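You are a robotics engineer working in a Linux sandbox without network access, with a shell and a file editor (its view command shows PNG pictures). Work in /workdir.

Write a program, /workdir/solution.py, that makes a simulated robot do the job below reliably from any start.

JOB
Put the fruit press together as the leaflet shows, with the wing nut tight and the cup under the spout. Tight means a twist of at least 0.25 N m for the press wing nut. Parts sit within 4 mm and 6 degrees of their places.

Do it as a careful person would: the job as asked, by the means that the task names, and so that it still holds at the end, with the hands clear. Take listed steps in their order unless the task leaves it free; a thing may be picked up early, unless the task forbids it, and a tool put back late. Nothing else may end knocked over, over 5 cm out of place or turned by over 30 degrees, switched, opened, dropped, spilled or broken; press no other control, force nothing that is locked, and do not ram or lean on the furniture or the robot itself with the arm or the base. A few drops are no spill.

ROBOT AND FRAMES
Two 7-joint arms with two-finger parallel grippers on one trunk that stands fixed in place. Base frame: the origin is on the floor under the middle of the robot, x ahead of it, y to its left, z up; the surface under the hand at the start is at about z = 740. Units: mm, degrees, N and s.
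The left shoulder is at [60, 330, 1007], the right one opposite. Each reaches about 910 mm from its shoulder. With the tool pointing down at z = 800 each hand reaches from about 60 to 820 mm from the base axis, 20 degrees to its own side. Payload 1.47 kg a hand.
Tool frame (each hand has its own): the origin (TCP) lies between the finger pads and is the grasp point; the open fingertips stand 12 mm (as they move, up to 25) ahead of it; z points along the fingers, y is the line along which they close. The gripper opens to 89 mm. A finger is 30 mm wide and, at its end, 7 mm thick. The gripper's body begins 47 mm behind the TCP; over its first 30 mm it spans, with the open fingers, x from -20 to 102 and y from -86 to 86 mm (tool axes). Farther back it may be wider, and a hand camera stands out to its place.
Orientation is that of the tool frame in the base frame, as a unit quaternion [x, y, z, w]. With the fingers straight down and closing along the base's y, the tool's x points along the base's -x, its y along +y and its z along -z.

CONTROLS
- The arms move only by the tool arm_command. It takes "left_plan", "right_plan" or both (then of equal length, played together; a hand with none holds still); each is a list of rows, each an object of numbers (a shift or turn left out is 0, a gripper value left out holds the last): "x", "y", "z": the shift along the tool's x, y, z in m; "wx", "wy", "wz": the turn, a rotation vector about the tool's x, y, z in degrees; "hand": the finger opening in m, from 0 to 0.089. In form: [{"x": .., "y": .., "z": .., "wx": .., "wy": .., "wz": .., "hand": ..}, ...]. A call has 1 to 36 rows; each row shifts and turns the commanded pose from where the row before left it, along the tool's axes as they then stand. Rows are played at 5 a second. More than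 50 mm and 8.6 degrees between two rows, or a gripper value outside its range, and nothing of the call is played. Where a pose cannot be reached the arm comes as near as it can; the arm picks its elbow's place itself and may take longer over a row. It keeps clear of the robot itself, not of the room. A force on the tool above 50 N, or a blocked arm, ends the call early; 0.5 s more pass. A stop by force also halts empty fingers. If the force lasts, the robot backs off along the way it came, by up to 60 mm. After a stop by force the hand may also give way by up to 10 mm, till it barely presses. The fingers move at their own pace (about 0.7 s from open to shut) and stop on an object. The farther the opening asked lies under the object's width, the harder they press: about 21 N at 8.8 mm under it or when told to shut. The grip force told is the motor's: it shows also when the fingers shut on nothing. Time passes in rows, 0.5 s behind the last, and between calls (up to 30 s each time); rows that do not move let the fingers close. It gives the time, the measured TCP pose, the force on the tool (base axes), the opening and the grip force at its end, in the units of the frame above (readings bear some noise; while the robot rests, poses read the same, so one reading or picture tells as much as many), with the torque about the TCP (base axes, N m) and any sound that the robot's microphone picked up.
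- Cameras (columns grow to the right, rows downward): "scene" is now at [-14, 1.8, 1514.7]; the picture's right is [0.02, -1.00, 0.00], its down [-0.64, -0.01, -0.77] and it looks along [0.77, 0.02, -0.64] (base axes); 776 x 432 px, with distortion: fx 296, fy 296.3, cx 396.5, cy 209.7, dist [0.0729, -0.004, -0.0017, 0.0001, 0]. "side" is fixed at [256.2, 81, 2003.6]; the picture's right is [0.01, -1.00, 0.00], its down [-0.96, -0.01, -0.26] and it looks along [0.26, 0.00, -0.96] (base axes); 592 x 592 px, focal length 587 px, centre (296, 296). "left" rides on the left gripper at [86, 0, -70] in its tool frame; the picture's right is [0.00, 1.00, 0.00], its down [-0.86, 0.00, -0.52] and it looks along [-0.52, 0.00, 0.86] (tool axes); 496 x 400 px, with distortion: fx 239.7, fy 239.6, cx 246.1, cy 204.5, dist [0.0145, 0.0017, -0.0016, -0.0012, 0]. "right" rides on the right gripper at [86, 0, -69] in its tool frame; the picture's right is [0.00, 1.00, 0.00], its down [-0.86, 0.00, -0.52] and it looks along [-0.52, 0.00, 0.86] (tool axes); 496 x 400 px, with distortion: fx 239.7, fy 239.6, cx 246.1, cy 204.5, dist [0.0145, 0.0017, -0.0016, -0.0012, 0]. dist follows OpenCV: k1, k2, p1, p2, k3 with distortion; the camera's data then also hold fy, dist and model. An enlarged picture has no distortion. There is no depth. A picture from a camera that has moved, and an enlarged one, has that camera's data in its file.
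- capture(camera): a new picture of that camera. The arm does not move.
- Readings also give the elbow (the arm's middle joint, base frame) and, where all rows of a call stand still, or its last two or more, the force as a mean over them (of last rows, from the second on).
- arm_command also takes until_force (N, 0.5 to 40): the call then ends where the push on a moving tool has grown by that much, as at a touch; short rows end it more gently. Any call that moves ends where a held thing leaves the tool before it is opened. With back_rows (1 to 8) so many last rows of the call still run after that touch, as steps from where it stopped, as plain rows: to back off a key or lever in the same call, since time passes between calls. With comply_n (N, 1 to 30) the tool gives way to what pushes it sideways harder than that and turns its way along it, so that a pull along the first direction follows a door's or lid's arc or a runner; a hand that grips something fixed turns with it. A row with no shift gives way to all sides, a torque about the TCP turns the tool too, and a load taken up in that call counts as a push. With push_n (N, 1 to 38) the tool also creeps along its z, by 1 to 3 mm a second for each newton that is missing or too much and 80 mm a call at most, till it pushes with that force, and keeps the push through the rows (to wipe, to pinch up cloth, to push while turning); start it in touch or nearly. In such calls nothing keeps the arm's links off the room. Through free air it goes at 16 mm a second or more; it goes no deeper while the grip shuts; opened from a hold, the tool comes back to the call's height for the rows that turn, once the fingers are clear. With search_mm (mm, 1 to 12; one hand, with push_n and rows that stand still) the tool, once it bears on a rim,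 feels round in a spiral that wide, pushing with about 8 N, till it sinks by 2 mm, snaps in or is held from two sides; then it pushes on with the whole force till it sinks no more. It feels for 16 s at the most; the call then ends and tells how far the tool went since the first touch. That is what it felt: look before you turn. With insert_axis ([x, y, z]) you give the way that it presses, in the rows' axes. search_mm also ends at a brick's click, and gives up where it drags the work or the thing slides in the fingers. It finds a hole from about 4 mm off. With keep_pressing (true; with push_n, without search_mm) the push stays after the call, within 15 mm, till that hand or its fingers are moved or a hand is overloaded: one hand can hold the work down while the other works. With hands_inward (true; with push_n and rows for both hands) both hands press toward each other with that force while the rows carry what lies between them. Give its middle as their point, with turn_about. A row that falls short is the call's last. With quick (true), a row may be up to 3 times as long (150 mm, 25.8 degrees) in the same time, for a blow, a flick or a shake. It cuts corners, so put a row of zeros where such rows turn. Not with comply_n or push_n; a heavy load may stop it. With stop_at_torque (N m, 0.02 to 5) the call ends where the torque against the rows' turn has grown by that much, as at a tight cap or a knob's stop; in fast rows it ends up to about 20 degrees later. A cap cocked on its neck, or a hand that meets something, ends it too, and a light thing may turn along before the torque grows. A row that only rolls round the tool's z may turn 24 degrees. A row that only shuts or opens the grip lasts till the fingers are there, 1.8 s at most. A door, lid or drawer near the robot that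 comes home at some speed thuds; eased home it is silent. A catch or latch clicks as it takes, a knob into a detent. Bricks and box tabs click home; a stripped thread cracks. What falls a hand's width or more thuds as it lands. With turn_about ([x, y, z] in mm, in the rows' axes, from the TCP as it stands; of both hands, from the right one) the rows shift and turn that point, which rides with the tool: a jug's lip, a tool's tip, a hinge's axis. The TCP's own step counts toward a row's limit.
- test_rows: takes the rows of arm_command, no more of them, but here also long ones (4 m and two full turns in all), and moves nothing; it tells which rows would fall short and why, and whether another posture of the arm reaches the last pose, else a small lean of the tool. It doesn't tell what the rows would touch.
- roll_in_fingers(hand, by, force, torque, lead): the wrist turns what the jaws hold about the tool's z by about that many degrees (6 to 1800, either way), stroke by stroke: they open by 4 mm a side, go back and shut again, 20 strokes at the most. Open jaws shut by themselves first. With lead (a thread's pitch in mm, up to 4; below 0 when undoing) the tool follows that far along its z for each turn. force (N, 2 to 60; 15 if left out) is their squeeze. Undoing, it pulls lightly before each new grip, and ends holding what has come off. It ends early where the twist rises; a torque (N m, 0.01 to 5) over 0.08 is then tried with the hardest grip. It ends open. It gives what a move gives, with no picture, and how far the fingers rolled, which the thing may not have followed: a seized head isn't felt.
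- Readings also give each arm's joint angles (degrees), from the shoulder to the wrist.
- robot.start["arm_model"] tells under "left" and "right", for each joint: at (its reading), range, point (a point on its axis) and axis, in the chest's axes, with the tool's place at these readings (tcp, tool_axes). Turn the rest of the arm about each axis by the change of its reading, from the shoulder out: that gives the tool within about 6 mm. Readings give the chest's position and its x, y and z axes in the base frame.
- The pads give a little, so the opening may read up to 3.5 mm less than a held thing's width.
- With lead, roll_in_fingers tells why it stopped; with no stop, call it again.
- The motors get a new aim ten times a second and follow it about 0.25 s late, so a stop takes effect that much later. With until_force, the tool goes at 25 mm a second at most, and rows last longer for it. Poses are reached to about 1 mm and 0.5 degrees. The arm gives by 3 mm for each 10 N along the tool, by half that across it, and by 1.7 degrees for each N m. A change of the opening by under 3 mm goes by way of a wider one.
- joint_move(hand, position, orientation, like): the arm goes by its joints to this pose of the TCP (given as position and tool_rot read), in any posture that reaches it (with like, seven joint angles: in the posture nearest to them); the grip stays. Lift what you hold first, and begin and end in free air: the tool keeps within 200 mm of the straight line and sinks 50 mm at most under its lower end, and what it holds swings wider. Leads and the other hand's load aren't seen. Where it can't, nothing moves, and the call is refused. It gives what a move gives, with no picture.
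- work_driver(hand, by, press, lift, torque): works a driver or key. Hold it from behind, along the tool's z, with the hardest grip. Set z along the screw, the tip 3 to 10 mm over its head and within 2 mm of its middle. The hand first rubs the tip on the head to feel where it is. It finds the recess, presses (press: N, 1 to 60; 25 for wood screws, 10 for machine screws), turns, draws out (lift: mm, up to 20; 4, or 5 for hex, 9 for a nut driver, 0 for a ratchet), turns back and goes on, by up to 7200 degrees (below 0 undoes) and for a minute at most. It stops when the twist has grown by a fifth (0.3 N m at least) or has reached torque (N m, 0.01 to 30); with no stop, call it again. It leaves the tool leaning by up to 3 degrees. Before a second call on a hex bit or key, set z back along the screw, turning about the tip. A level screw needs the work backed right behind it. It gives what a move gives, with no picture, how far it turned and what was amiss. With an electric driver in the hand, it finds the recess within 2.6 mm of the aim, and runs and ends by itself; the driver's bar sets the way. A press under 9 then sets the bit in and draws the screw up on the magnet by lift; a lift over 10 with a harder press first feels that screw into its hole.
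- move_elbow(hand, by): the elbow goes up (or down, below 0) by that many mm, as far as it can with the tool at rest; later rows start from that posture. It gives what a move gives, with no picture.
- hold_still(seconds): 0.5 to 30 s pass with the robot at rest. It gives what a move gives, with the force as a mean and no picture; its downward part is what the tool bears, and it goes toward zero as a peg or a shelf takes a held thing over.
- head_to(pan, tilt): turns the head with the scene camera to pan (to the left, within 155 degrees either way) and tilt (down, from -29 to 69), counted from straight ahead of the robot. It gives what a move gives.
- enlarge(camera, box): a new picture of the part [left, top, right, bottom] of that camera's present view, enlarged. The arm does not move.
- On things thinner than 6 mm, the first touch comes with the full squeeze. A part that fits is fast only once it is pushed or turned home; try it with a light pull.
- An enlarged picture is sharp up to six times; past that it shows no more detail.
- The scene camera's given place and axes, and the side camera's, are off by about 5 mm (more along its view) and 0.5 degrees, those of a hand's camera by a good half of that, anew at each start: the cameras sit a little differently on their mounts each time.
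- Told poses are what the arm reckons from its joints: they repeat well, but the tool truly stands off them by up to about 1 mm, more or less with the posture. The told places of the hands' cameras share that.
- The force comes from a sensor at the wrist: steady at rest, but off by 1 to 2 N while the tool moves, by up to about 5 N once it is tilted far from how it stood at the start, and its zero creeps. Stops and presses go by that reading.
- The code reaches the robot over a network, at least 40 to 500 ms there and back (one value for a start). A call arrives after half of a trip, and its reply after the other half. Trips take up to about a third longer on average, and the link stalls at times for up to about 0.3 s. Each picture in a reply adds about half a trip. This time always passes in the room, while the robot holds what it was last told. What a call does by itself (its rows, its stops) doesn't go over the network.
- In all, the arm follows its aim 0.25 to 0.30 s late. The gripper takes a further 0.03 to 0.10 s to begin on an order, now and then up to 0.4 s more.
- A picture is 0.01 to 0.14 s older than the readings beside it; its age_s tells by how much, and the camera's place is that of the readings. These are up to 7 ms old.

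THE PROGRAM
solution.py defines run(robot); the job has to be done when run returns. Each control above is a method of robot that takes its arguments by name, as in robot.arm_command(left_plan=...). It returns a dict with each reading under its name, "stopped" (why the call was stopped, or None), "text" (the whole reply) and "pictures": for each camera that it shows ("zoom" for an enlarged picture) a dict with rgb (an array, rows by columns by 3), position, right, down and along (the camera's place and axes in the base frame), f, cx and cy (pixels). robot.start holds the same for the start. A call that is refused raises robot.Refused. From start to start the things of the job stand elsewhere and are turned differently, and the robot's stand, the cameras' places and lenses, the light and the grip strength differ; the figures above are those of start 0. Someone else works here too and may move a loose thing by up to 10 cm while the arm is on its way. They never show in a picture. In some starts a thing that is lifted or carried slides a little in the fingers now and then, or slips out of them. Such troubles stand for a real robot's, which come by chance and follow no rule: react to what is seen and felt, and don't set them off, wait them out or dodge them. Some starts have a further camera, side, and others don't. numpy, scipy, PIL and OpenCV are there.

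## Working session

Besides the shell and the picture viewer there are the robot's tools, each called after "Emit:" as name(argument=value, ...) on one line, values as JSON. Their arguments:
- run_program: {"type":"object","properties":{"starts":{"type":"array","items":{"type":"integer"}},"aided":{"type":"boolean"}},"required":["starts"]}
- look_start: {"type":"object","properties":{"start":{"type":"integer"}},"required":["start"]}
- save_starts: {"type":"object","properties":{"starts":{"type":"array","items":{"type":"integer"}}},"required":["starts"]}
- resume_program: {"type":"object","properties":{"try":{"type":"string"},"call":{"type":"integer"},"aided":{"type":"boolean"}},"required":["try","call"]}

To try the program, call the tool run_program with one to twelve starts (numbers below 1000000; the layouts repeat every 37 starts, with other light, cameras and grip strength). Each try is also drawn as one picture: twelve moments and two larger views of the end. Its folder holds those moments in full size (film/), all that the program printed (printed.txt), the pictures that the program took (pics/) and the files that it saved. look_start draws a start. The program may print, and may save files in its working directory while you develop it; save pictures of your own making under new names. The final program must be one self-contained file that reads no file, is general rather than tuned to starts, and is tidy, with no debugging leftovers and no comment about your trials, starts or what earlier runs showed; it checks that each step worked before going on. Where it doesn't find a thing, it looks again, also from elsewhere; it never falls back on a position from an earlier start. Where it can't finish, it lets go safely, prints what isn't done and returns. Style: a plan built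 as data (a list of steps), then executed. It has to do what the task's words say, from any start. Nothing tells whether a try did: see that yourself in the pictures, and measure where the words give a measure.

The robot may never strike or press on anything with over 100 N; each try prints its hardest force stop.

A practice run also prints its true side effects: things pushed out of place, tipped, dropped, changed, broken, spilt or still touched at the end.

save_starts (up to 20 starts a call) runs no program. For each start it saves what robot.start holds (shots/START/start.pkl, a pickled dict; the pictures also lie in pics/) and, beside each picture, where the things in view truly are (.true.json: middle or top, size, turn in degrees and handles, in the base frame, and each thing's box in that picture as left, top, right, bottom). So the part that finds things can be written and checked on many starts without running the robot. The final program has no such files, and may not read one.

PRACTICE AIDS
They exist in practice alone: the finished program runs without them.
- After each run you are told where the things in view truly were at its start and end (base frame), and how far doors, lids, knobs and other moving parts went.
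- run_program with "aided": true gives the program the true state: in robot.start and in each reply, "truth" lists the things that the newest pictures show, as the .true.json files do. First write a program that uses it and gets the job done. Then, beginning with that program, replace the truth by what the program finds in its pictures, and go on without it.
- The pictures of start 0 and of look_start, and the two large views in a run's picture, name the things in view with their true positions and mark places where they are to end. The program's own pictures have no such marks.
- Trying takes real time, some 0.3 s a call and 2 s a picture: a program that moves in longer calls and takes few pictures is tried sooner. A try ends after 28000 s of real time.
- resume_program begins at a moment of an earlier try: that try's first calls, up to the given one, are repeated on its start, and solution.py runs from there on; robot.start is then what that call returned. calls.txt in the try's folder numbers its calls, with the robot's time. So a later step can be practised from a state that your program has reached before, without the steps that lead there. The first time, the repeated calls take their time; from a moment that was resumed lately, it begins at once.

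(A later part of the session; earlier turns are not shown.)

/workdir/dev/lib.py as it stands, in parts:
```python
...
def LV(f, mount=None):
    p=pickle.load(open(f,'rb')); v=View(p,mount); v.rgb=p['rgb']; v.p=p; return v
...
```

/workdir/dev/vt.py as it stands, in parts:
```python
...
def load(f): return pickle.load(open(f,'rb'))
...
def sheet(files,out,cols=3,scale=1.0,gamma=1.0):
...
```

```bash
cd /workdir && cat src/c_view.py src/d_arm.py
```

```text
# ---------------------------------------------------------------------------- pictures

class View:
    """A picture with the camera that took it."""

    def __init__(self, picture, mount=None):
        self.image = np.log(np.ascontiguousarray(picture["rgb"], np.float32) + 12)
        self.size = np.array(self.image.shape[1::-1])
        tint = (self.image - self.image.mean(-1, keepdims=True)).reshape(-1, 3)
        greyish = tint[length(tint) < 0.2]
        if len(greyish):
            self.image -= np.median(greyish, axis=0)
        self.focal = np.array([picture["f"], picture.get("fy", picture["f"])])
        self.centre = np.array([picture["cx"], picture["cy"]])
        self.distortion = picture.get("dist")
        axes = np.array([picture["right"], picture["down"], picture["along"]], float).T
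        self.told = np.array(picture["position"], float), Rotation.from_matrix(axes).as_matrix()
        self.remount(np.zeros(6) if mount is None else mount)

    def remount(self, mount):
        """Corrects the told camera by a shift and a turn along its own axes."""
        eye, axes = self.told
        self.eye = eye + axes @ mount[:3]
        self.axes = axes @ Rotation.from_rotvec(mount[3:], degrees=True).as_matrix()

    def project(self, points):
        local = (points - self.eye) @ self.axes
        depth = np.maximum(local[..., 2], 1e-3)
        x, y = np.clip(local[..., 0] / depth, -3, 3), np.clip(local[..., 1] / depth, -3, 3)
        if self.distortion is not None:
            k1, k2, p1, p2 = self.distortion[:4]
            r2 = x * x + y * y
            gain = 1 + k1 * r2 + k2 * r2 * r2
            x, y = (x * gain + 2 * p1 * x * y + p2 * (r2 + 2 * x * x),
                    y * gain + p1 * (r2 + 2 * y * y) + 2 * p2 * x * y)
        return np.stack([x, y], -1) * self.focal + self.centre

    def shows(self, points, border=2):
        pixels = self.project(points)
        return ((pixels >= border) & (pixels <= self.size - 1 - border)).all(-1)

    def grain(self, point):
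        """The size of a pixel at that point."""
        return float(length(point - self.eye) / self.focal[0])

    def colours(self, points, blur=0.0):
        """Logarithmic, white-balanced colours at a grid of points."""
        pixels = self.project(points).astype(np.float32)
        image = cv2.GaussianBlur(self.image, (0, 0), blur) if blur > 0.5 else self.image
        return cv2.remap(image, pixels[..., 0], pixels[..., 1], cv2.INTER_LINEAR,
                         borderMode=cv2.BORDER_REPLICATE)

    def box_round(self, points):
        """A box for enlarge that holds these points."""
        pixels = np.clip(self.project(points), 0, self.size)
        half = self.size * np.clip((np.ptp(pixels, axis=0) / self.size).max(), 1 / 6, 1) / 2
        middle = np.clip((pixels.max(0) + pixels.min(0)) / 2, half, self.size - half)
        return [int(round(edge)) for edge in (*(middle - half), *(middle + half))]


# An outline is an array of edge points, one a row: point, tangent, normal and a sign. The sign is
# 1 if the picture gets brighter along the normal, -1 if it gets darker, and 0 if either may be.
# A placing is an array [x, y, z, yaw, pitch, roll] of a part's foot, upright at zero.

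def circle(radius, z, sign=0, spacing=3.0):
    angles = np.linspace(0, 360, int(np.clip(2 * np.pi * radius / spacing, 24, 90)), endpoint=False)
    out = heading(angles)
    return np.c_[radius * out + z * UP, heading(angles + 90), out, np.full(len(out), sign)]


def line(start, end, normal, sign=0, spacing=4.0):
    start, end = np.array(start, float), np.array(end, float)
    points = np.linspace(start, end, max(2, round(length(end - start) / spacing) + 1))
    return np.c_[points, np.tile([*unit(end - start), *normal, sign], (len(points), 1))]


def rectangle(half_x, half_y, z, corner=2.5):
    x, y = half_x - corner, half_y - corner
    return np.vstack([line((-x, s * half_y, z), (x, s * half_y, z), (0, s, 0)) for s in (1, -1)]
                     + [line((s * half_x, -y, z), (s * half_x, y, z), (s, 0, 0), spacing=2) for s in (1, -1)])


def facing(edges, eye):
    """The edges whose wall is turned toward the eye."""
    return edges[dot(edges[:, 6:9], unit(eye - edges[:, :3])) > 0.08]


def placing_of(place, z=TABLE, yaw=0.0):
    return np.array([place[0], place[1], z, yaw, 0.0, 0.0])


def turn_of(placing):
    return Rotation.from_euler("ZYX", placing[3:], degrees=True).as_matrix()


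def placed(edges, placing):
    turn = turn_of(placing).T
    return np.c_[edges[:, :3] @ turn + placing[:3], edges[:, 3:6] @ turn, edges[:, 6:9] @ turn, edges[:, 9]]


def seen_from(outline, placing, view):
    """The part's edges, in its own frame, that this view should show."""
    edges = outline((view.eye - placing[:3]) @ turn_of(placing))
    return edges[view.shows(placed(edges, placing)[:, :3], border=5)]


def trace(view, edges, span):
    """For each edge point, the ray (camera axes) to the clearest edge near it, and its contrast."""
    points, tangents, normals, signs = edges[:, :3], edges[:, 3:6], edges[:, 6:9], edges[:, 9:]
    width = max(view.grain(points.mean(0)), span / 10)
    across = np.arange(-math.ceil(2 * span / width) - 5, math.ceil(2 * span / width) + 6) * width / 2
    colours = np.mean([view.colours((points + along * tangents)[:, None] + across[:, None] * normals[:, None])
                       for along in np.linspace(-1.2, 1.2, 5)], axis=0)
    slope = gaussian_filter1d(colours, 1.8, axis=1, order=1)[:, 4:-4] * 4.5
    across = across[4:-4]
    contrast = np.where(signs == 0, length(slope) / math.sqrt(3), signs * slope[..., 0])
    before, middle, after = contrast[:, :-2], contrast[:, 1:-1], contrast[:, 2:]
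    peaks = np.where((middle >= before) & (middle > after), np.maximum(middle, 0), 0)
    best = np.arange(len(edges)), np.argmax(np.sqrt(peaks) * np.exp(-(across[1:-1] / span) ** 2), axis=1)
    bend = np.minimum(before[best] + after[best] - 2 * middle[best], -1e-6)
    offset = across[1:-1][best[1]] + np.clip((before[best] - after[best]) / (2 * bend), -1, 1) * width / 2
    return unit(points + offset[:, None] * normals - view.eye) @ view.axes, peaks[best]


def fit(views, outline, guess, freedom, spans=(3.0, 1.5, 0.8), mount=None):
    """Fits an outline to the pictures.

    freedom tells how far the placing may be off, along its own heading and in its angles. With
    mount, the views' camera mount is fitted too. Gives the placing, the share of the edges that
    were found in place, and the mount.
    """
    scale = np.r_[freedom, np.zeros(6) if mount is None else (2.5, 2.5, 3.5, 0.35, 0.35, 0.35)]
    free = scale > 0
    flat = turn_of(guess * [1, 1, 1, 1, 0, 0])

    def unpack(values):
        change = np.zeros(12)
        change[free] = values * scale[free]
        for view in views if mount is not None else ():
            view.remount(mount + change[6:])
        return guess + np.r_[flat @ change[:3], change[3:6]], change[6:]

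    def misses(values, matches):
        placing, gaps = unpack(values)[0], []
        for view, edges, rays in matches:
            edges = placed(edges, placing)
            gaps.append(dot(edges[:, :3] - view.eye, unit(np.cross(rays @ view.axes.T, edges[:, 3:6]))))
        return np.concatenate(gaps)

    def errors(values, matches, span):
        gaps = misses(values, matches) / (0.3 * span)
        return np.r_[np.sign(gaps) * np.sqrt(np.log1p(gaps ** 2)), values]

    values = np.zeros(free.sum())
    for span in spans:
        placing, matches, expected = unpack(values)[0], [], 0
        for view in views:
            edges = seen_from(outline, placing, view)
            expected += len(edges)
            if len(edges):
                rays, contrast = trace(view, placed(edges, placing), span)
                matches.append((view, edges[contrast > 0.04], rays[contrast > 0.04]))
        if sum(len(edges) for _, edges, _ in matches) < 12:
            return guess, 0.0, mount
        values = least_squares(errors, values, args=(matches, span), max_nfev=25).x
    share = (np.abs(misses(values, matches)) < 0.5).sum() / expected
    placing, change = unpack(values)
    return placing, share, None if mount is None else mount + change


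class Plan:
    """A view redrawn from above at one height, to slide patterns over."""

    def __init__(self, view, centre, z, half, step):
        xs, ys = (np.arange(-reach, reach + step, step) for reach in np.broadcast_to(half, 2))
        self.points = np.stack(np.broadcast_arrays(centre[0] + xs[:, None], centre[1] + ys, z), -1)
        self.step = step
        self.seen = view.shows(self.points)
        self.colours = view.colours(self.points, 0.5 * step / view.grain(at(centre, z)))
        red, green, blue = np.moveaxis(self.colours, -1, 0)
        self.light = self.colours.mean(-1)
        self.red = ramp(red - green, 0.45, 0.8) * ramp((red - green) / np.maximum(red - blue, 0.1), 0.65, 0.85)
        self.wood = ramp(red - blue, 0.3, 0.55) * (1 - self.red)
        self.pale = self.wood * ramp((red - green) / np.maximum(red - blue, 0.1), 0.52, 0.4)
        self.grey = ramp(np.ptp(self.colours, axis=-1), 0.45, 0.25)

    def mean(self, layer, offsets, weights=1.0):
        """At each place, the layer's mean over these offsets from it."""
        cells = np.round(offsets[:, :2] / self.step).astype(int)
        reach = np.abs(cells).max()
        kernel = np.zeros((2 * reach + 1,) * 2, np.float32)
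        np.add.at(kernel, tuple((cells + reach).T), weights / len(cells))
        return cv2.filter2D((layer * self.seen).astype(np.float32), -1, kernel, borderType=cv2.BORDER_CONSTANT)

    def band(self, layer, inner, outer):
        radii = np.linspace(inner, outer, 4)
        return self.mean(layer, np.vstack([circle(radius, 0, spacing=1.5) for radius in radii]))

    def match(self, edges):
        """At each place, how well the picture's edges run along these: 1 at best."""
        dx, dy = np.gradient(cv2.GaussianBlur(self.colours, (0, 0), 0.7), axis=(0, 1))
        power = dot(dx, dx) + dot(dy, dy) + 0.004
        double = 2 * np.radians(bearing(edges[:, 6:9]))
        return (self.mean((dot(dx, dx) - dot(dy, dy)) / power, edges, np.cos(double))
                + self.mean(2 * dot(dx, dy) / power, edges, np.sin(double)))


def ramp(value, zero, one):
    return np.clip((value - zero) / (one - zero), 0, 1)


# ---------------------------------------------------------------------------- the robot

class Link:
    """Calls the robot and keeps its newest readings."""

    def __init__(self, robot):
        self.robot = robot
        self.readings = robot.start

    def call(self, control, **arguments):
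        try:
            reply = getattr(self.robot, control)(**arguments)
        except self.robot.Refused as refusal:
            raise Trouble(f"{control} was refused: {refusal}") from refusal
        if "left_position" in reply:
            self.readings = reply
        return reply

    def picture(self, camera, box=None):
        if box is None:
            return self.call("capture", camera=camera)["pictures"][camera]
        return self.call("enlarge", camera=camera, box=box)["pictures"]["zoom"]


class Arm:
    UPPER, FORE, WRIST, HAND = 297.7, 351.2, 76.0, 247.0
    STRETCH = 640.0
    ROLL_RANGE = 163.0
    BALL_RADII = np.array([50.0, 50, 58, 58, 52, 52, 55, 65])

    def __init__(self, link, room, side):
        self.link, self.room, self.side = link, room, side
        start = link.robot.start
        self.shoulder = np.add(start["chest position"], start["arm_model"][side]["point"][1])
        self.other = None
        self.load = np.zeros((0, 3))
        self.opening = 89.0
        self.mount = np.zeros(6)
        self.aim = np.zeros(6)
        self.aim = self.pose
        last_joint = self.reading("joint angles")[6] * (1 if side == "left" else -1)
        self.aim[3] += 360 * round((last_joint - self.posture(self.aim[None])[1][0]) / 360)
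        self.lens = View(start["pictures"][side])
        self.eye = (self.lens.eye - self.aim[:3]) @ axes_of(self.aim)
        self.eye_axes = axes_of(self.aim).T @ self.lens.axes

    def reading(self, name):
        return np.array(self.link.readings[f"{self.side}_{name}"], float)

    @property
    def pose(self):
        """The measured pose, with its yaw counted like that of the commanded one."""
        angles = Rotation.from_quat(self.reading("tool_rot")).as_euler("ZYX", degrees=True)
        angles = self.aim[3:] + wrap(angles - [0, 0, 180] - self.aim[3:])
        return np.r_[self.reading("position"), angles]

    @property
    def width(self):
        return float(self.reading("grip_width"))

    # ---- what the arm can do

    def posture(self, poses):
        """With the elbow up: the stretch, the wrist's roll and bend, and balls along the links."""
        axes = axes_of(poses)
        tool = axes[..., 2]
        hub = poses[:, :3] - self.HAND * tool
        inward = square_to(self.shoulder - hub, tool)
        for _ in range(3):
            wrist = hub + self.WRIST * inward
            stretch = length(wrist - self.shoulder)
            along = unit(wrist - self.shoulder)
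            above = square_to(UP, along)
            span = np.clip(stretch, 100, self.STRETCH)[:, None]
            ahead = (self.UPPER ** 2 - self.FORE ** 2 + span ** 2) / (2 * span)
            elbow = self.shoulder + ahead * along + np.sqrt(self.UPPER ** 2 - ahead ** 2) * above
            hinge, chord = np.cross(above, along), unit(wrist - elbow)
            forearm = 0.975 * chord + 0.221 * np.cross(hinge, chord)
            inward = -square_to(forearm, tool)
        nominal = poses[:, 3] - bearing(poses[:, :3] - self.shoulder)
        roll = np.degrees(np.arctan2(-dot(inward, axes[..., 1]), -dot(inward, axes[..., 0])))
        bend = np.degrees(np.arccos(dot(forearm, tool)))
        across = 45 * np.cross(tool, inward)
        balls = [hub + 30 * tool, hub - 20 * tool, wrist + across, wrist - across,
                 *(wrist - back * forearm for back in (80, 160, 240)), elbow]
        return stretch, nominal + wrap(roll - nominal), bend, np.stack(balls, 1)

    def ease(self, poses):
        """How far the poses lie inside the arm's limits (about in mm); below 0 is outside."""
        stretch, roll, bend, _ = self.posture(poses)
        return np.min([self.STRETCH - stretch, stretch - 215, 2 * (self.ROLL_RANGE - np.abs(roll)),
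                       2 * (bend - 20), 2 * (150 - bend)], axis=0)

    def unwound(self, poses):
        """The same poses with their yaw in the turn that the wrist can take."""
        poses = np.array(poses, float, ndmin=2)
        poses[:, 3] -= 360 * np.round(self.posture(poses)[1] / 360)
        return poses

    def body(self, poses, opening, load):
        """The hand, its load and the links as points with radii."""
        points = np.vstack([hand_points(opening), load])
        hand = poses[:, None, :3] + points @ axes_of(poses).transpose(0, 2, 1)
        return np.hstack([hand, self.posture(poses)[3]]), np.r_[np.zeros(len(points)), self.BALL_RADII]

    def clearance(self, poses, opening=None, load=None, ignore=()):
        points, radii = self.body(poses, self.opening if opening is None else opening,
                                  self.load if load is None else load)
        gap = self.room.clearance(points, radii, ignore)
        other = self.other.aim[None]
        hand = other[0, :3] - np.outer([30, 110], axes_of(other)[0, :, 2])
        for ball, radius in zip([*hand, *self.other.posture(other)[3][0]], [100, 100, *self.BALL_RADII]):
            gap = np.minimum(gap, (length(points[:, ::4] - ball) - radius - 20).min(1))
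        return gap

    def route(self, goal, margin=14.0):
        """Via poses of the shortest of a family of clear ways to the goal, the goal included."""
        ends = np.array([self.aim, goal])
        least_ease = min(0.0, self.ease(ends).min() - 1)
        end_gaps = self.clearance(ends)

        def clear(start, end):
            poses = between(start, end, 14, 6)
            if self.ease(poses).min() < least_ease:
                return False
            away = length(poses[:, None, :3] - ends[:, :3]) + 2 * length(poses[:, None, 3:] - ends[:, 3:])
            needed = np.minimum(margin, (end_gaps - 1 + 0.15 * away).min(1))
            return all((self.clearance(poses[k::3]) >= needed[k::3]).all()
                       for k in range(min(3, len(poses))))

        def exits(end):
            back = bearing(self.shoulder - end[:3])
            shifts = [rise * UP + pull * heading(back) + side * heading(back + 90)
                      for rise in (0, 50, 110, 180, 260, 340) for pull in (-90, 0, 70, 170)
                      for side in (0, -130, 130)]
            poses = np.array([moved(end, shift) for shift in shifts])
            return list(poses[self.ease(poses) >= least_ease])

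        def cost(*poses):
            changes = np.diff(poses, axis=0)
            return np.hypot(length(changes[:, :3]), length(changes[:, 3:])).sum()

        if clear(self.aim, goal):
            return [goal]
        firsts = [pose for pose in exits(self.aim) if clear(self.aim, pose)]
        lasts = [pose for pose in exits(goal) if clear(pose, goal)]
        pairs = sorted(itertools.product(firsts, lasts), key=lambda pair: cost(self.aim, *pair, goal))
        for first, last in pairs:
            if clear(first, last):
                return [first, last, goal]
        raise Trouble(f"the {self.side} hand has no clear way to {goal.round()}")

    # ---- moving

    def rows(self, poses, start=None):
        poses = np.array([self.aim if start is None else start, *poses])
        axes = axes_of(poses)
        shifts = np.einsum("ni,nij->nj", np.diff(poses[:, :3], axis=0), axes[:-1]) / 1000
        turns = Rotation.from_matrix(axes[:-1].transpose(0, 2, 1) @ axes[1:]).as_rotvec(degrees=True)
        return [dict(zip(("x", "y", "z", "wx", "wy", "wz"), map(float, (*shift, *turn))))
                for shift, turn in zip(shifts, turns)]

    def play(self, poses, **options):
        """Plays the poses and tells why the arm stopped early, if it did."""
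        for first in range(0, len(poses), 36):
            part = poses[first:first + 36]
            plan = {f"{self.side}_plan": self.rows(part)}
            stopped = self.link.call("arm_command", **plan, **options)["stopped"]
            start, self.aim = self.aim, part[-1].copy()
            if stopped:
                self.aim = self.nearest_on([start, *part])
                return stopped
        return None

    def nearest_on(self, poses):
        """The pose on this way that lies nearest to the measured one."""
        fine = np.vstack([poses[0], *(between(a, b, 0.2, 0.2) for a, b in itertools.pairwise(poses))])
        offset = fine - self.pose
        offset[:, 3] = wrap(offset[:, 3])
        return fine[np.argmin(length(offset))]

    def move(self, *goals, step=40.0, turn=8.0):
        """Straight moves through free air."""
        poses = np.vstack([between(a, b, step, turn) for a, b in itertools.pairwise([self.aim, *goals])])
        stopped = self.play(poses)
        offset = self.pose - self.aim
        if stopped or length(offset[:3]) > 4:
            self.aim = self.pose
            raise Trouble(f"the {self.side} hand did not arrive: {stopped or 'it fell short'}")
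        self.aim += 0.4 * offset

    def travel(self, goal):
        self.move(*self.route(goal))

    def feel(self, goal, force, step=5.0, **options):
        """A slow straight move that ends at a touch; tells whether it did."""
        return bool(self.play(between(self.aim, goal, step, 4), until_force=force, **options))

    def grip(self, opening):
        self.link.call("arm_command", **{f"{self.side}_plan": [{"hand": opening / 1000}]})
        self.opening = max(opening, self.width)

    # ---- looking

    def lens_at(self, pose):
        """The hand's camera as it would stand at this pose."""
        axes = axes_of(pose)
        self.lens.told = pose[:3] + axes @ self.eye, axes @ self.eye_axes
        self.lens.remount(self.mount)
        return self.lens

    def look(self, points=None):
        """A picture from the hand, enlarged round the points if there are any."""
        box = None if points is None else self.lens_at(self.pose).box_round(points)
        return View(self.link.picture(self.side, box), self.mount)
```

```bash
cd /workdir && cat dev/mk.sh dev/log.py dev/lib.py dev/shape.py dev/vt.py; ls runs shots
```

```text
#!/bin/bash
cat "$@" > /workdir/solution.py

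# ======== dev only
import pickle as _pk, time as _tm
_logf = open('log.txt', 'w', buffering=1)
def log(*a): print(*a, file=_logf)
_call = Link.call
def _logged(self, control, **a):
    r = _call(self, control, **a)
    Link.n = getattr(Link, "n", 0) + 1
    for k, p in r.get("pictures", {}).items():
        q = dict(p); q["cam"] = a.get("camera"); q["readings"] = {k: v for k, v in self.readings.items() if k not in ("pictures", "text", "truth", "arm_model")}
        _pk.dump(q, open("p%03d.pkl" % Link.n, "wb"))
    if control == "arm_command":
        h = "left" if "left_plan" in a else "right"
        e = Rotation.from_quat(r[h + "_tool_rot"]).as_euler("ZYX", degrees=True); e[2] = wrap(e[2] - 180)
        extra = [l for l in r["text"].split("\n") if not l.startswith(("left", "right", "time_s", "chest", "head", "stopped in"))]
        log("  #%d t%.0f %s n%d %s p%s e%s F%s M%s w%s q%s %s %s" % (Link.n, r["time_s"], h[0], len(a[h + "_plan"]), {k: v for k, v in a.items() if "plan" not in k} or "", r[h + "_position"], e.round(1), r[h + "_force"], r[h + "_moment"], r[h + "_grip_width"], np.round(r[h + "_joint angles"]).astype(int).tolist(), (r["stopped"] or "")[:110], extra or ""))
    else:
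        log("  #%d %s %s" % (Link.n, control, {k: v for k, v in a.items() if "plan" not in k}))
    return r
Link.call = _logged
np.set_printoptions(suppress=True, linewidth=200)
import glob as _g, pickle, sys, json
for _f in sorted(_g.glob('/workdir/src/[a-z]_*.py')): exec(compile(open(_f).read(), _f, 'exec'))
sys.path.insert(0,'/workdir/dev')
from vt import sheet
np.set_printoptions(suppress=True, linewidth=200, precision=2)
def LV(f, mount=None):
    p=pickle.load(open(f,'rb')); v=View(p,mount); v.rgb=p['rgb']; v.p=p; return v
def draw(v, edges, k=1, col=(0,255,0)):
    im=(255*(v.rgb[:,:,::-1]/255.)**0.7).astype('u1'); im=cv2.resize(im,None,fx=k,fy=k,interpolation=cv2.INTER_CUBIC)
    for u in v.project(edges[:,:3]):
        if np.abs(u).max()<3000: cv2.circle(im,(int(round(((u[0]+.5)*k-.5)*16)),int(round(((u[1]+.5)*k-.5)*16))),14,col,-1,cv2.LINE_AA,4)
    return im
def shapefit(sets, x0, spans, mount0, fitmount=True, verbose=True):
    """sets: list of (views, fn(x, eye)->world edges). dev-only fit with free shape parameters"""
    x=np.r_[x0,mount0]; n=len(x0)
    for span in spans:
        M=[]
        for views,fn in sets:
            for v in views:
                v.remount(x[n:]); eye=v.eye.copy(); e=fn(x[:n],eye); ok=v.shows(e[:,:3],5)
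                if 'mask' in fn.__dict__: ok&=fn.mask(e,eye)
                rays,c=trace(v,e,span); ok&=c>0.04; M.append((v,fn,eye,ok,rays[ok]))
        def res(y,raw=False):
            r=[]
            for v,fn,eye,ok,rays in M:
                v.remount(y[n:] if fitmount else mount0); e=fn(y[:n],eye)[ok]
                r.append(dot(e[:,:3]-v.eye,unit(np.cross(rays@v.axes.T,e[:,3:6]))))
            if raw: return r
            g=np.concatenate(r)/(0.3*span)
            return np.r_[np.sign(g)*np.sqrt(np.log1p(g*g)),(y[n:]-mount0)/[2.5,2.5,3.5,.35,.35,.35],(y[:n]-x0)/20]
        x=least_squares(res,x,max_nfev=30).x
    if verbose: print('x',x[:n],'mount',x[n:],'med',np.array([np.median(np.abs(r)) for r in res(x,True)]))
    return x[:n],x[n:]
def circ(c,r,z,sign=0,n=72):
    a=np.arange(n)*360/n; o=heading(a); return np.c_[r*o+at(c,z),heading(a+90),o,np.full(n,sign)]
import pickle, cv2, numpy as np
def load(f): return pickle.load(open(f,'rb'))
def proj(p, P):
    A=np.array([p['right'],p['down'],p['along']]); v=(np.asarray(P,float)-p['position'])@A.T
    x=v[...,0]/v[...,2]; y=v[...,1]/v[...,2]
    if p.get('dist') is not None:
        k1,k2,p1,p2,k3=p['dist']; r=x*x+y*y; g=1+k1*r+k2*r*r
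        x,y=x*g+2*p1*x*y+p2*(r+2*x*x), y*g+p1*(r+2*y*y)+2*p2*x*y
    return np.stack([p['f']*x+p['cx'],p.get('fy',p['f'])*y+p['cy']],-1)
def back(p,u,z):
    u=np.asarray(u,float); d=(u[0]-p['cx'])/p['f']*p['right']+(u[1]-p['cy'])/p['f']*p['down']+p['along']
    return p['position']+d*(z-p['position'][2])/d[2]
def ortho(p,c,z,half,s):
    g=np.arange(-half,half,s); X=c[0]-g[:,None]+0*g[None]; Y=c[1]-g[None]+0*g[:,None]
    u=proj(p,np.stack([X,Y,0*X+z],-1)).astype('f4')
    return cv2.remap(p['rgb'][:,:,::-1],u[...,0],u[...,1],cv2.INTER_CUBIC)
def sheet(files,out,cols=3,scale=1.0,gamma=1.0):
    ims=[cv2.imread(f) if isinstance(f,str) else f for f in files]
    h=max(i.shape[0] for i in ims); w=max(i.shape[1] for i in ims)
    ims=[cv2.copyMakeBorder(i,0,h-i.shape[0],0,w-i.shape[1],0) for i in ims]
    while len(ims)%cols: ims.append(0*ims[0])
    m=np.vstack([np.hstack(ims[i:i+cols]) for i in range(0,len(ims),cols)])
    if gamma!=1: m=(255*(m/255.)**gamma).astype('u1')
    if scale!=1: m=cv2.resize(m,None,fx=scale,fy=scale,interpolation=cv2.INTER_AREA if scale<1 else cv2.INTER_CUBIC)
    cv2.imwrite(out,m)
if __name__=='__main__':
    import sys
    sheet(sys.argv[4:],'/workdir/tmp/s.png',int(sys.argv[1]),float(sys.argv[2]),float(sys.argv[3]))
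runs:
002_start0
003_start19
004_start19
005_start19
006_start19
007_start1
007_start2
007_start4
007_start7

shots:
0
1
10
11
12
13
14
15
16
17
18
19
2
3
4
5
6
7
8
9
```

View /workdir/start0/pics/000_scene.png

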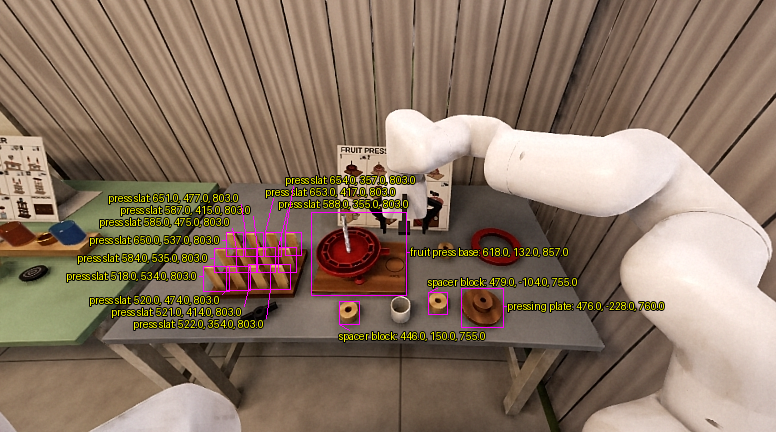

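```bash
cd /workdir && cat dev/e.py; ls runs/007_start1 runs/004_start19 runs/006_start19; python3 -c "
import pickle
for n in range(20):
    s=pickle.load(open(f'shots/{n}/start.pkl','rb')); print(n, list(s['pictures']), s['left_position'], s['right_position'], s['head pan, tilt'], s['pictures']['scene']['position'])
"; head -c 900 shots/0/pics/*scene*.true.json
```

```text
def run(robot):
    link, room = Link(robot), Room()
    L, R = Arm(link, room, "left"), Arm(link, room, "right"); L.other, R.other = R, L
    b = [t for t in robot.start["truth"] if "base" in t["name"]][0]
    S = at(b["centre"], 0) - 37.5 * heading(b["yaw"])
    room.things["press"] = [Prism(S, 975, 7), Prism(S, 835, 100)]
    for a in (L, R):
        print(a.side, a.aim, a.posture(a.aim[None])[:3], a.reading("joint angles"))
        a.move(moved(a.aim, [0, 0, 40]), pose_of([330, a.shoulder[1], 1200], 0, -15))
    for a in (L, R): a.look()
    r = link.call("head_to", pan=float(bearing(S - [0, 50, 0])), tilt=55); print(r["pictures"].keys())
    v = View(link.picture("scene"))
    for y0, y1 in ((-600, 0), (0, 600)):
        pts = np.array([[S[0] + x, S[1] + y, 740] for x in (-280, 300) for y in (y0, y1)])
        link.picture("scene", v.box_round(pts))
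runs/004_start19:
b0.pkl
b0.png
b1.pkl
b1.png
b2.pkl
b2.png
b3.pkl
b3.png
b4.pkl
b4.png
b5.pkl
b5.png
b6.pkl
b6.png
b7.pkl
b7.png
c0.pkl
c0.png
c1.pkl
c1.png
c2.pkl
c2.png
calls.txt
film
film.png
g0.pkl
g0.png
g1.pkl
g1.png
h0.pkl
h0.png
h1.pkl
h1.png
h2.pkl
h2.png
n0.pkl
n0.png
n1.pkl
n1.png
n2.pkl
n2.png
pics
printed.txt
r0.pkl
r0.png
r1.pkl
r1.png
solution.py

runs/006_start19:
b0.pkl
b0.png
b1.pkl
b1.png
b2.pkl
b2.png
calls.txt
film
film.png
g0.pkl
g0.png
g1.pkl
g1.png
g2.pkl
g2.png
g3.pkl
g3.png
g4.pkl
g4.png
n0.pkl
n0.png
n1.pkl
n1.png
pics
printed.txt
r0.pkl
r0.png
r1.pkl
r1.png
r2.pkl
r2.png
rz0.pkl
rz0.png
rz1.pkl
rz1.png
rz2.pkl
rz2.png
side0.pkl
side0.png
side1.pkl
side1.png
solution.py
t0.pkl
t0.png
t1.pkl
t1.png
t2.pkl
t2.png
w0.pkl
w0.png
w1.pkl
w1.png
w2.pkl
w2.png

runs/007_start1:
calls.txt
film
film.png
p003.pkl
p004.pkl
p006.pkl
p007.pkl
p008.pkl
pics
printed.txt
solution.py
0 ['scene', 'right', 'left', 'side'] [234.6, 690.7, 1097.4] [517.9, -4.2, 1018.8] [1.2, 39.6] [ -14.     1.8 1514.7]
1 ['scene', 'right', 'left', 'side'] [444.1, 130.4, 1045.4] [426.1, -181.6, 1063.2] [-21.4, 56.5] [ -34.5  -26.4 1490.8]
2 ['scene', 'right', 'left', 'side'] [433.4, 472.1, 1042.3] [462.6, 13.6, 1030.1] [18.5, 55.3] [ -32.    23.4 1492.4]
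3 ['scene', 'right', 'left', 'side'] [351.6, 301.0, 1105.4] [462.5, -19.8, 1054.9] [11.6, 56.8] [ -31.3   14.4 1490.4]
4 ['scene', 'right', 'left', 'side'] [462.6, 11.5, 1057.1] [387.6, -398.7, 1055.8] [-32.4, 56.7] [ -41.   -38.8 1490.6]
5 ['scene', 'right', 'left', 'side'] [410.6, 474.2, 1085.1] [386.0, 66.1, 1051.3] [9.4, 53.2] [ -26.9   12.4 1495. ]
6 ['scene', 'right', 'left', 'side'] [425.1, 508.9, 1071.5] [388.4, 48.0, 1093.6] [10.8, 57.0] [ -31.3   13.5 1490.2]
7 ['scene', 'right', 'left', 'side'] [414.5, 207.2, 1031.6] [414.9, -204.9, 1029.4] [-10.0, 47.3] [ -21.4  -14.1 1503.2]
8 ['scene', 'right', 'left', 'side'] [378.3, 516.7, 1108.2] [456.0, 80.6, 1008.3] [19.1, 56.0] [ -33.1   23.9 1491.4]
9 ['scene', 'right', 'left', 'side'] [543.5, 322.6, 1019.1] [385.0, -71.9, 1075.8] [-4.9, 52.0] [ -24.9   -6.6 1496.7]
10 ['scene', 'right', 'left', 'side'] [407.6, 480.1, 1047.6] [456.9, 73.1, 1008.6] [9.0, 49.5] [ -23.2   12.4 1500.1]
11 ['scene', 'right', 'left', 'side'] [348.4, 477.3, 1110.6] [462.6, 15.7, 1102.0] [9.0, 57.5] [ -31.5   11.2 1489.5]
12 ['scene', 'right', 'left', 'side'] [352.1, 517.1, 1110.6] [459.2, 61.7, 1029.0] [21.7, 55.2] [ -33.3   27.3 1492.5]
13 ['scene', 'right', 'left', 'side'] [401.2, 521.9, 1110.5] [461.6, 30.0, 1020.8] [20.3, 55.4] [ -32.9   25.5 1492.2]
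14 ['scene', 'right', 'left', 'side'] [415.2, 335.5, 1015.4] [390.6, -29.9, 1050.4] [3.3, 57.9] [ -31.2    4.1 1489.1]
15 ['scene', 'right', 'left', 'side'] [428.6, 318.1, 1003.2] [382.7, -80.6, 1087.5] [-3.7, 55.4] [ -28.4   -4.8 1492.2]
16 ['scene', 'right', 'left', 'side'] [353.0, 496.7, 1104.8] [461.7, 21.8, 1078.4] [9.7, 55.7] [ -29.6   12.4 1491.8]
17 ['scene', 'right', 'left', 'side'] [186.8, 710.4, 1019.2] [503.9, 10.3, 1049.5] [22.4, 53.5] [ -32.    28.9 1494.7]
18 ['scene', 'right', 'left', 'side'] [308.7, 644.1, 1111.6] [450.1, -105.9, 1034.9] [-3.7, 51.5] [ -24.4   -5.  1497.3]
19 ['scene', 'right', 'left', 'side'] [393.4, 494.6, 1110.7] [462.8, -2.2, 1050.5] [8.8, 52.7] [ -26.3   11.7 1495.7]
{"time_s": 0.0, "things": [{"name": "fruit press base", "centre": [618.0, 132.0, 857.0], "size": [285.0, 210.0, 235.0], "yaw": -90.0, "tilt": 0, "foot_top_z": [740.0, 975.0], "box": [311, 212, 406, 295]}, {"name": "press slat", "centre": [518.0, 534.0, 803.0], "size": [29.0, 10.0, 115.0], "yaw": -89.0, "tilt": 0, "foot_top_z": [746.0, 861.0], "box": [203, 266, 229, 291]}, {"name": "press slat", "centre": [520.0, 474.0, 803.0], "size": [29.0, 10.0, 115.0], "yaw": -89.0, "tilt": 0, "foot_top_z": [746.0, 861.0], "box": [226, 266, 250, 290]}, {"name": "press slat", "centre": [521.0, 414.0, 803.0], "size": [29.0, 10.0, 115.0], "yaw": -89.0, "tilt": 0, "foot_top_z": [746.0, 861.0], "box": [248, 264, 270, 289]}, {"name": "press slat", "centre": [522.0, 354.0, 803.0], "size": [29.0, 10.0, 115.0], "yaw": -89.0, "tilt": 0, "foot_top_z": [746.0, 861.0], "box": [270, 264, 290, 289]}, {"name": "press
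```

```bash
cd /workdir && cat > tmp/t.py <<'E'
exec(open('/workdir/dev/lib.py').read())
ims=[]
for n in (1,7):
    for k in (6,7,8):
        v=LV(f'runs/007_start{n}/p{k:03d}.pkl'); ims.append(v.rgb[:,:,::-1]); print(v.size, v.focal)
ims=[ims[0],ims[3],ims[1],ims[4],ims[2],ims[5]]
sheet(ims,'tmp/s.png',2,1.0,0.8)
E
python3 tmp/t.py
```

```text
[776 432] [290.  290.3]
[776 436] [685.7 685.7]
[776 436] [525.9 525.9]
[776 432] [341.7 342.1]
[776 436] [889.4 889.4]
[776 436] [740.9 740.9]
```

View /workdir/tmp/s.png

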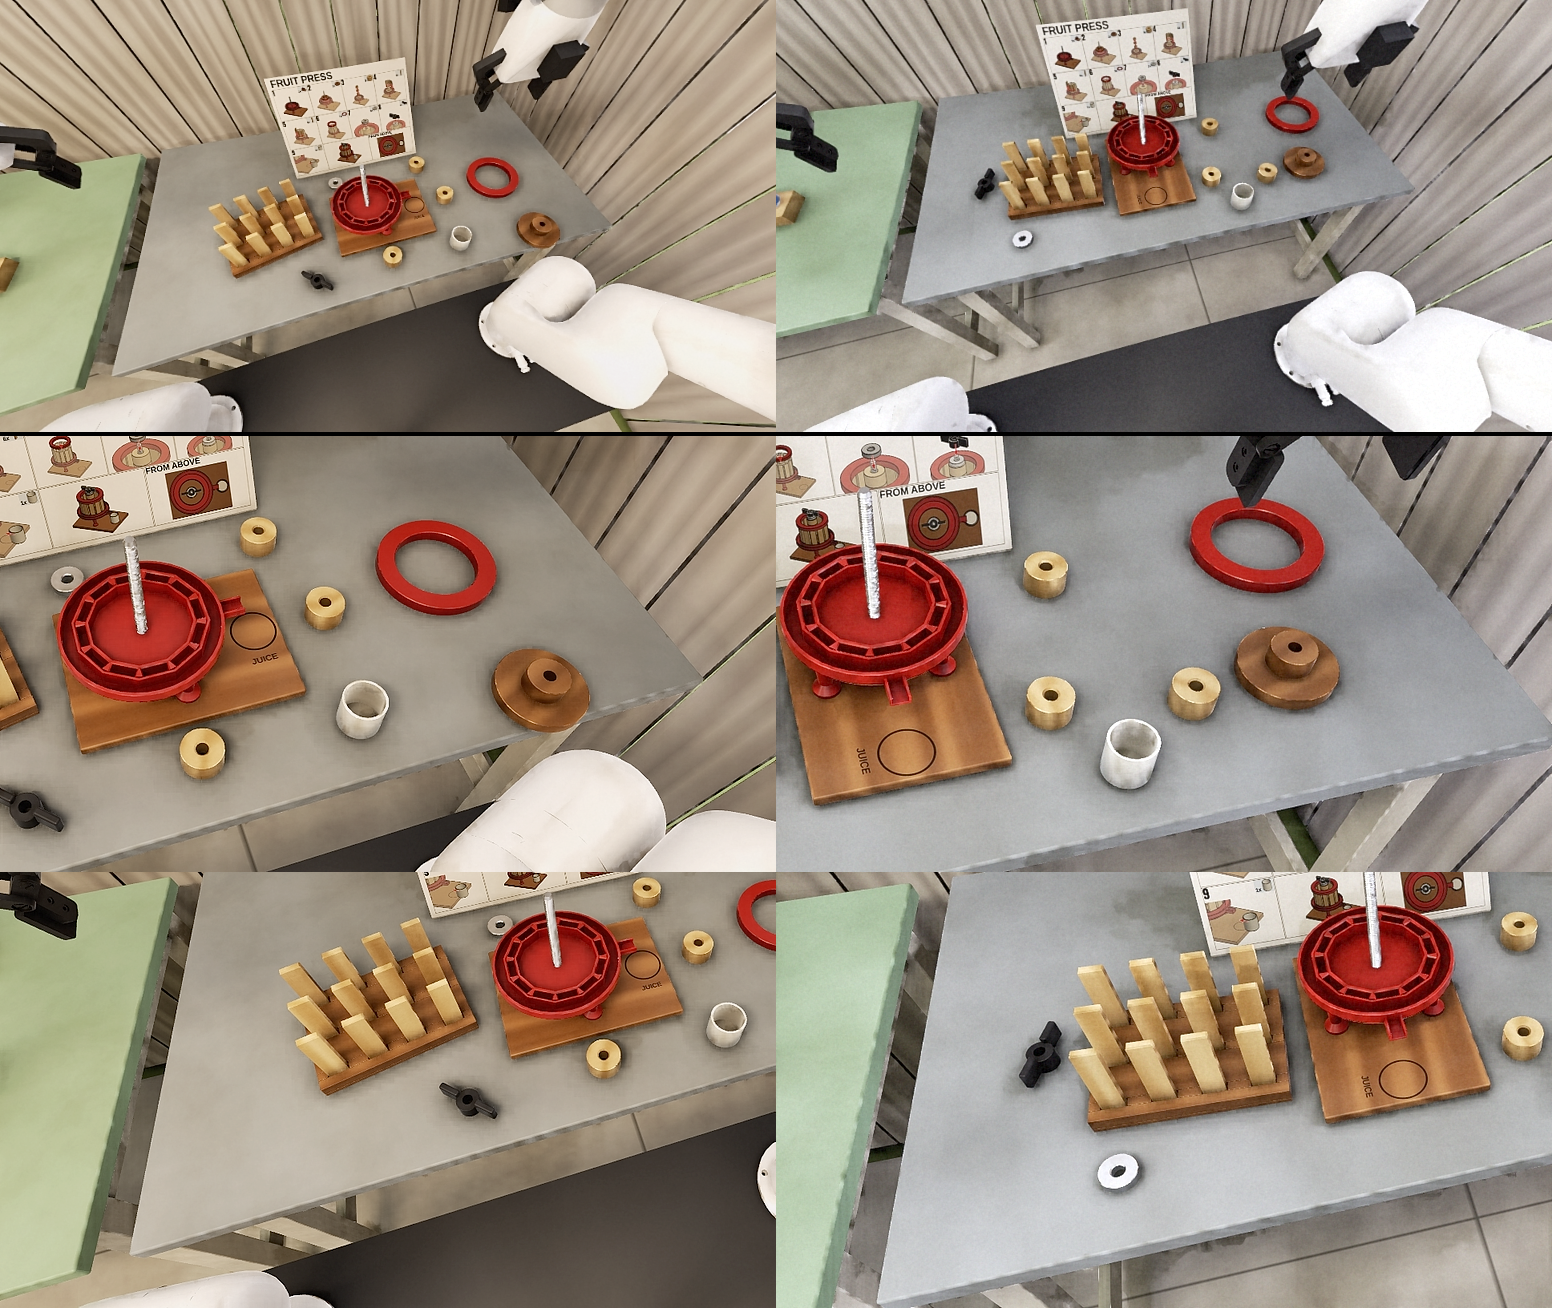

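```bash
cd /workdir && python3 dev/vt.py 4 0.8 0.75 runs/004_start19/{h2,c2,c0,c1,h0,h1,n2,r0}.png runs/006_start19/{r0,r1,rz0,rz1,w0,w1,n0,b0}.png
```

```text
(no output)
```

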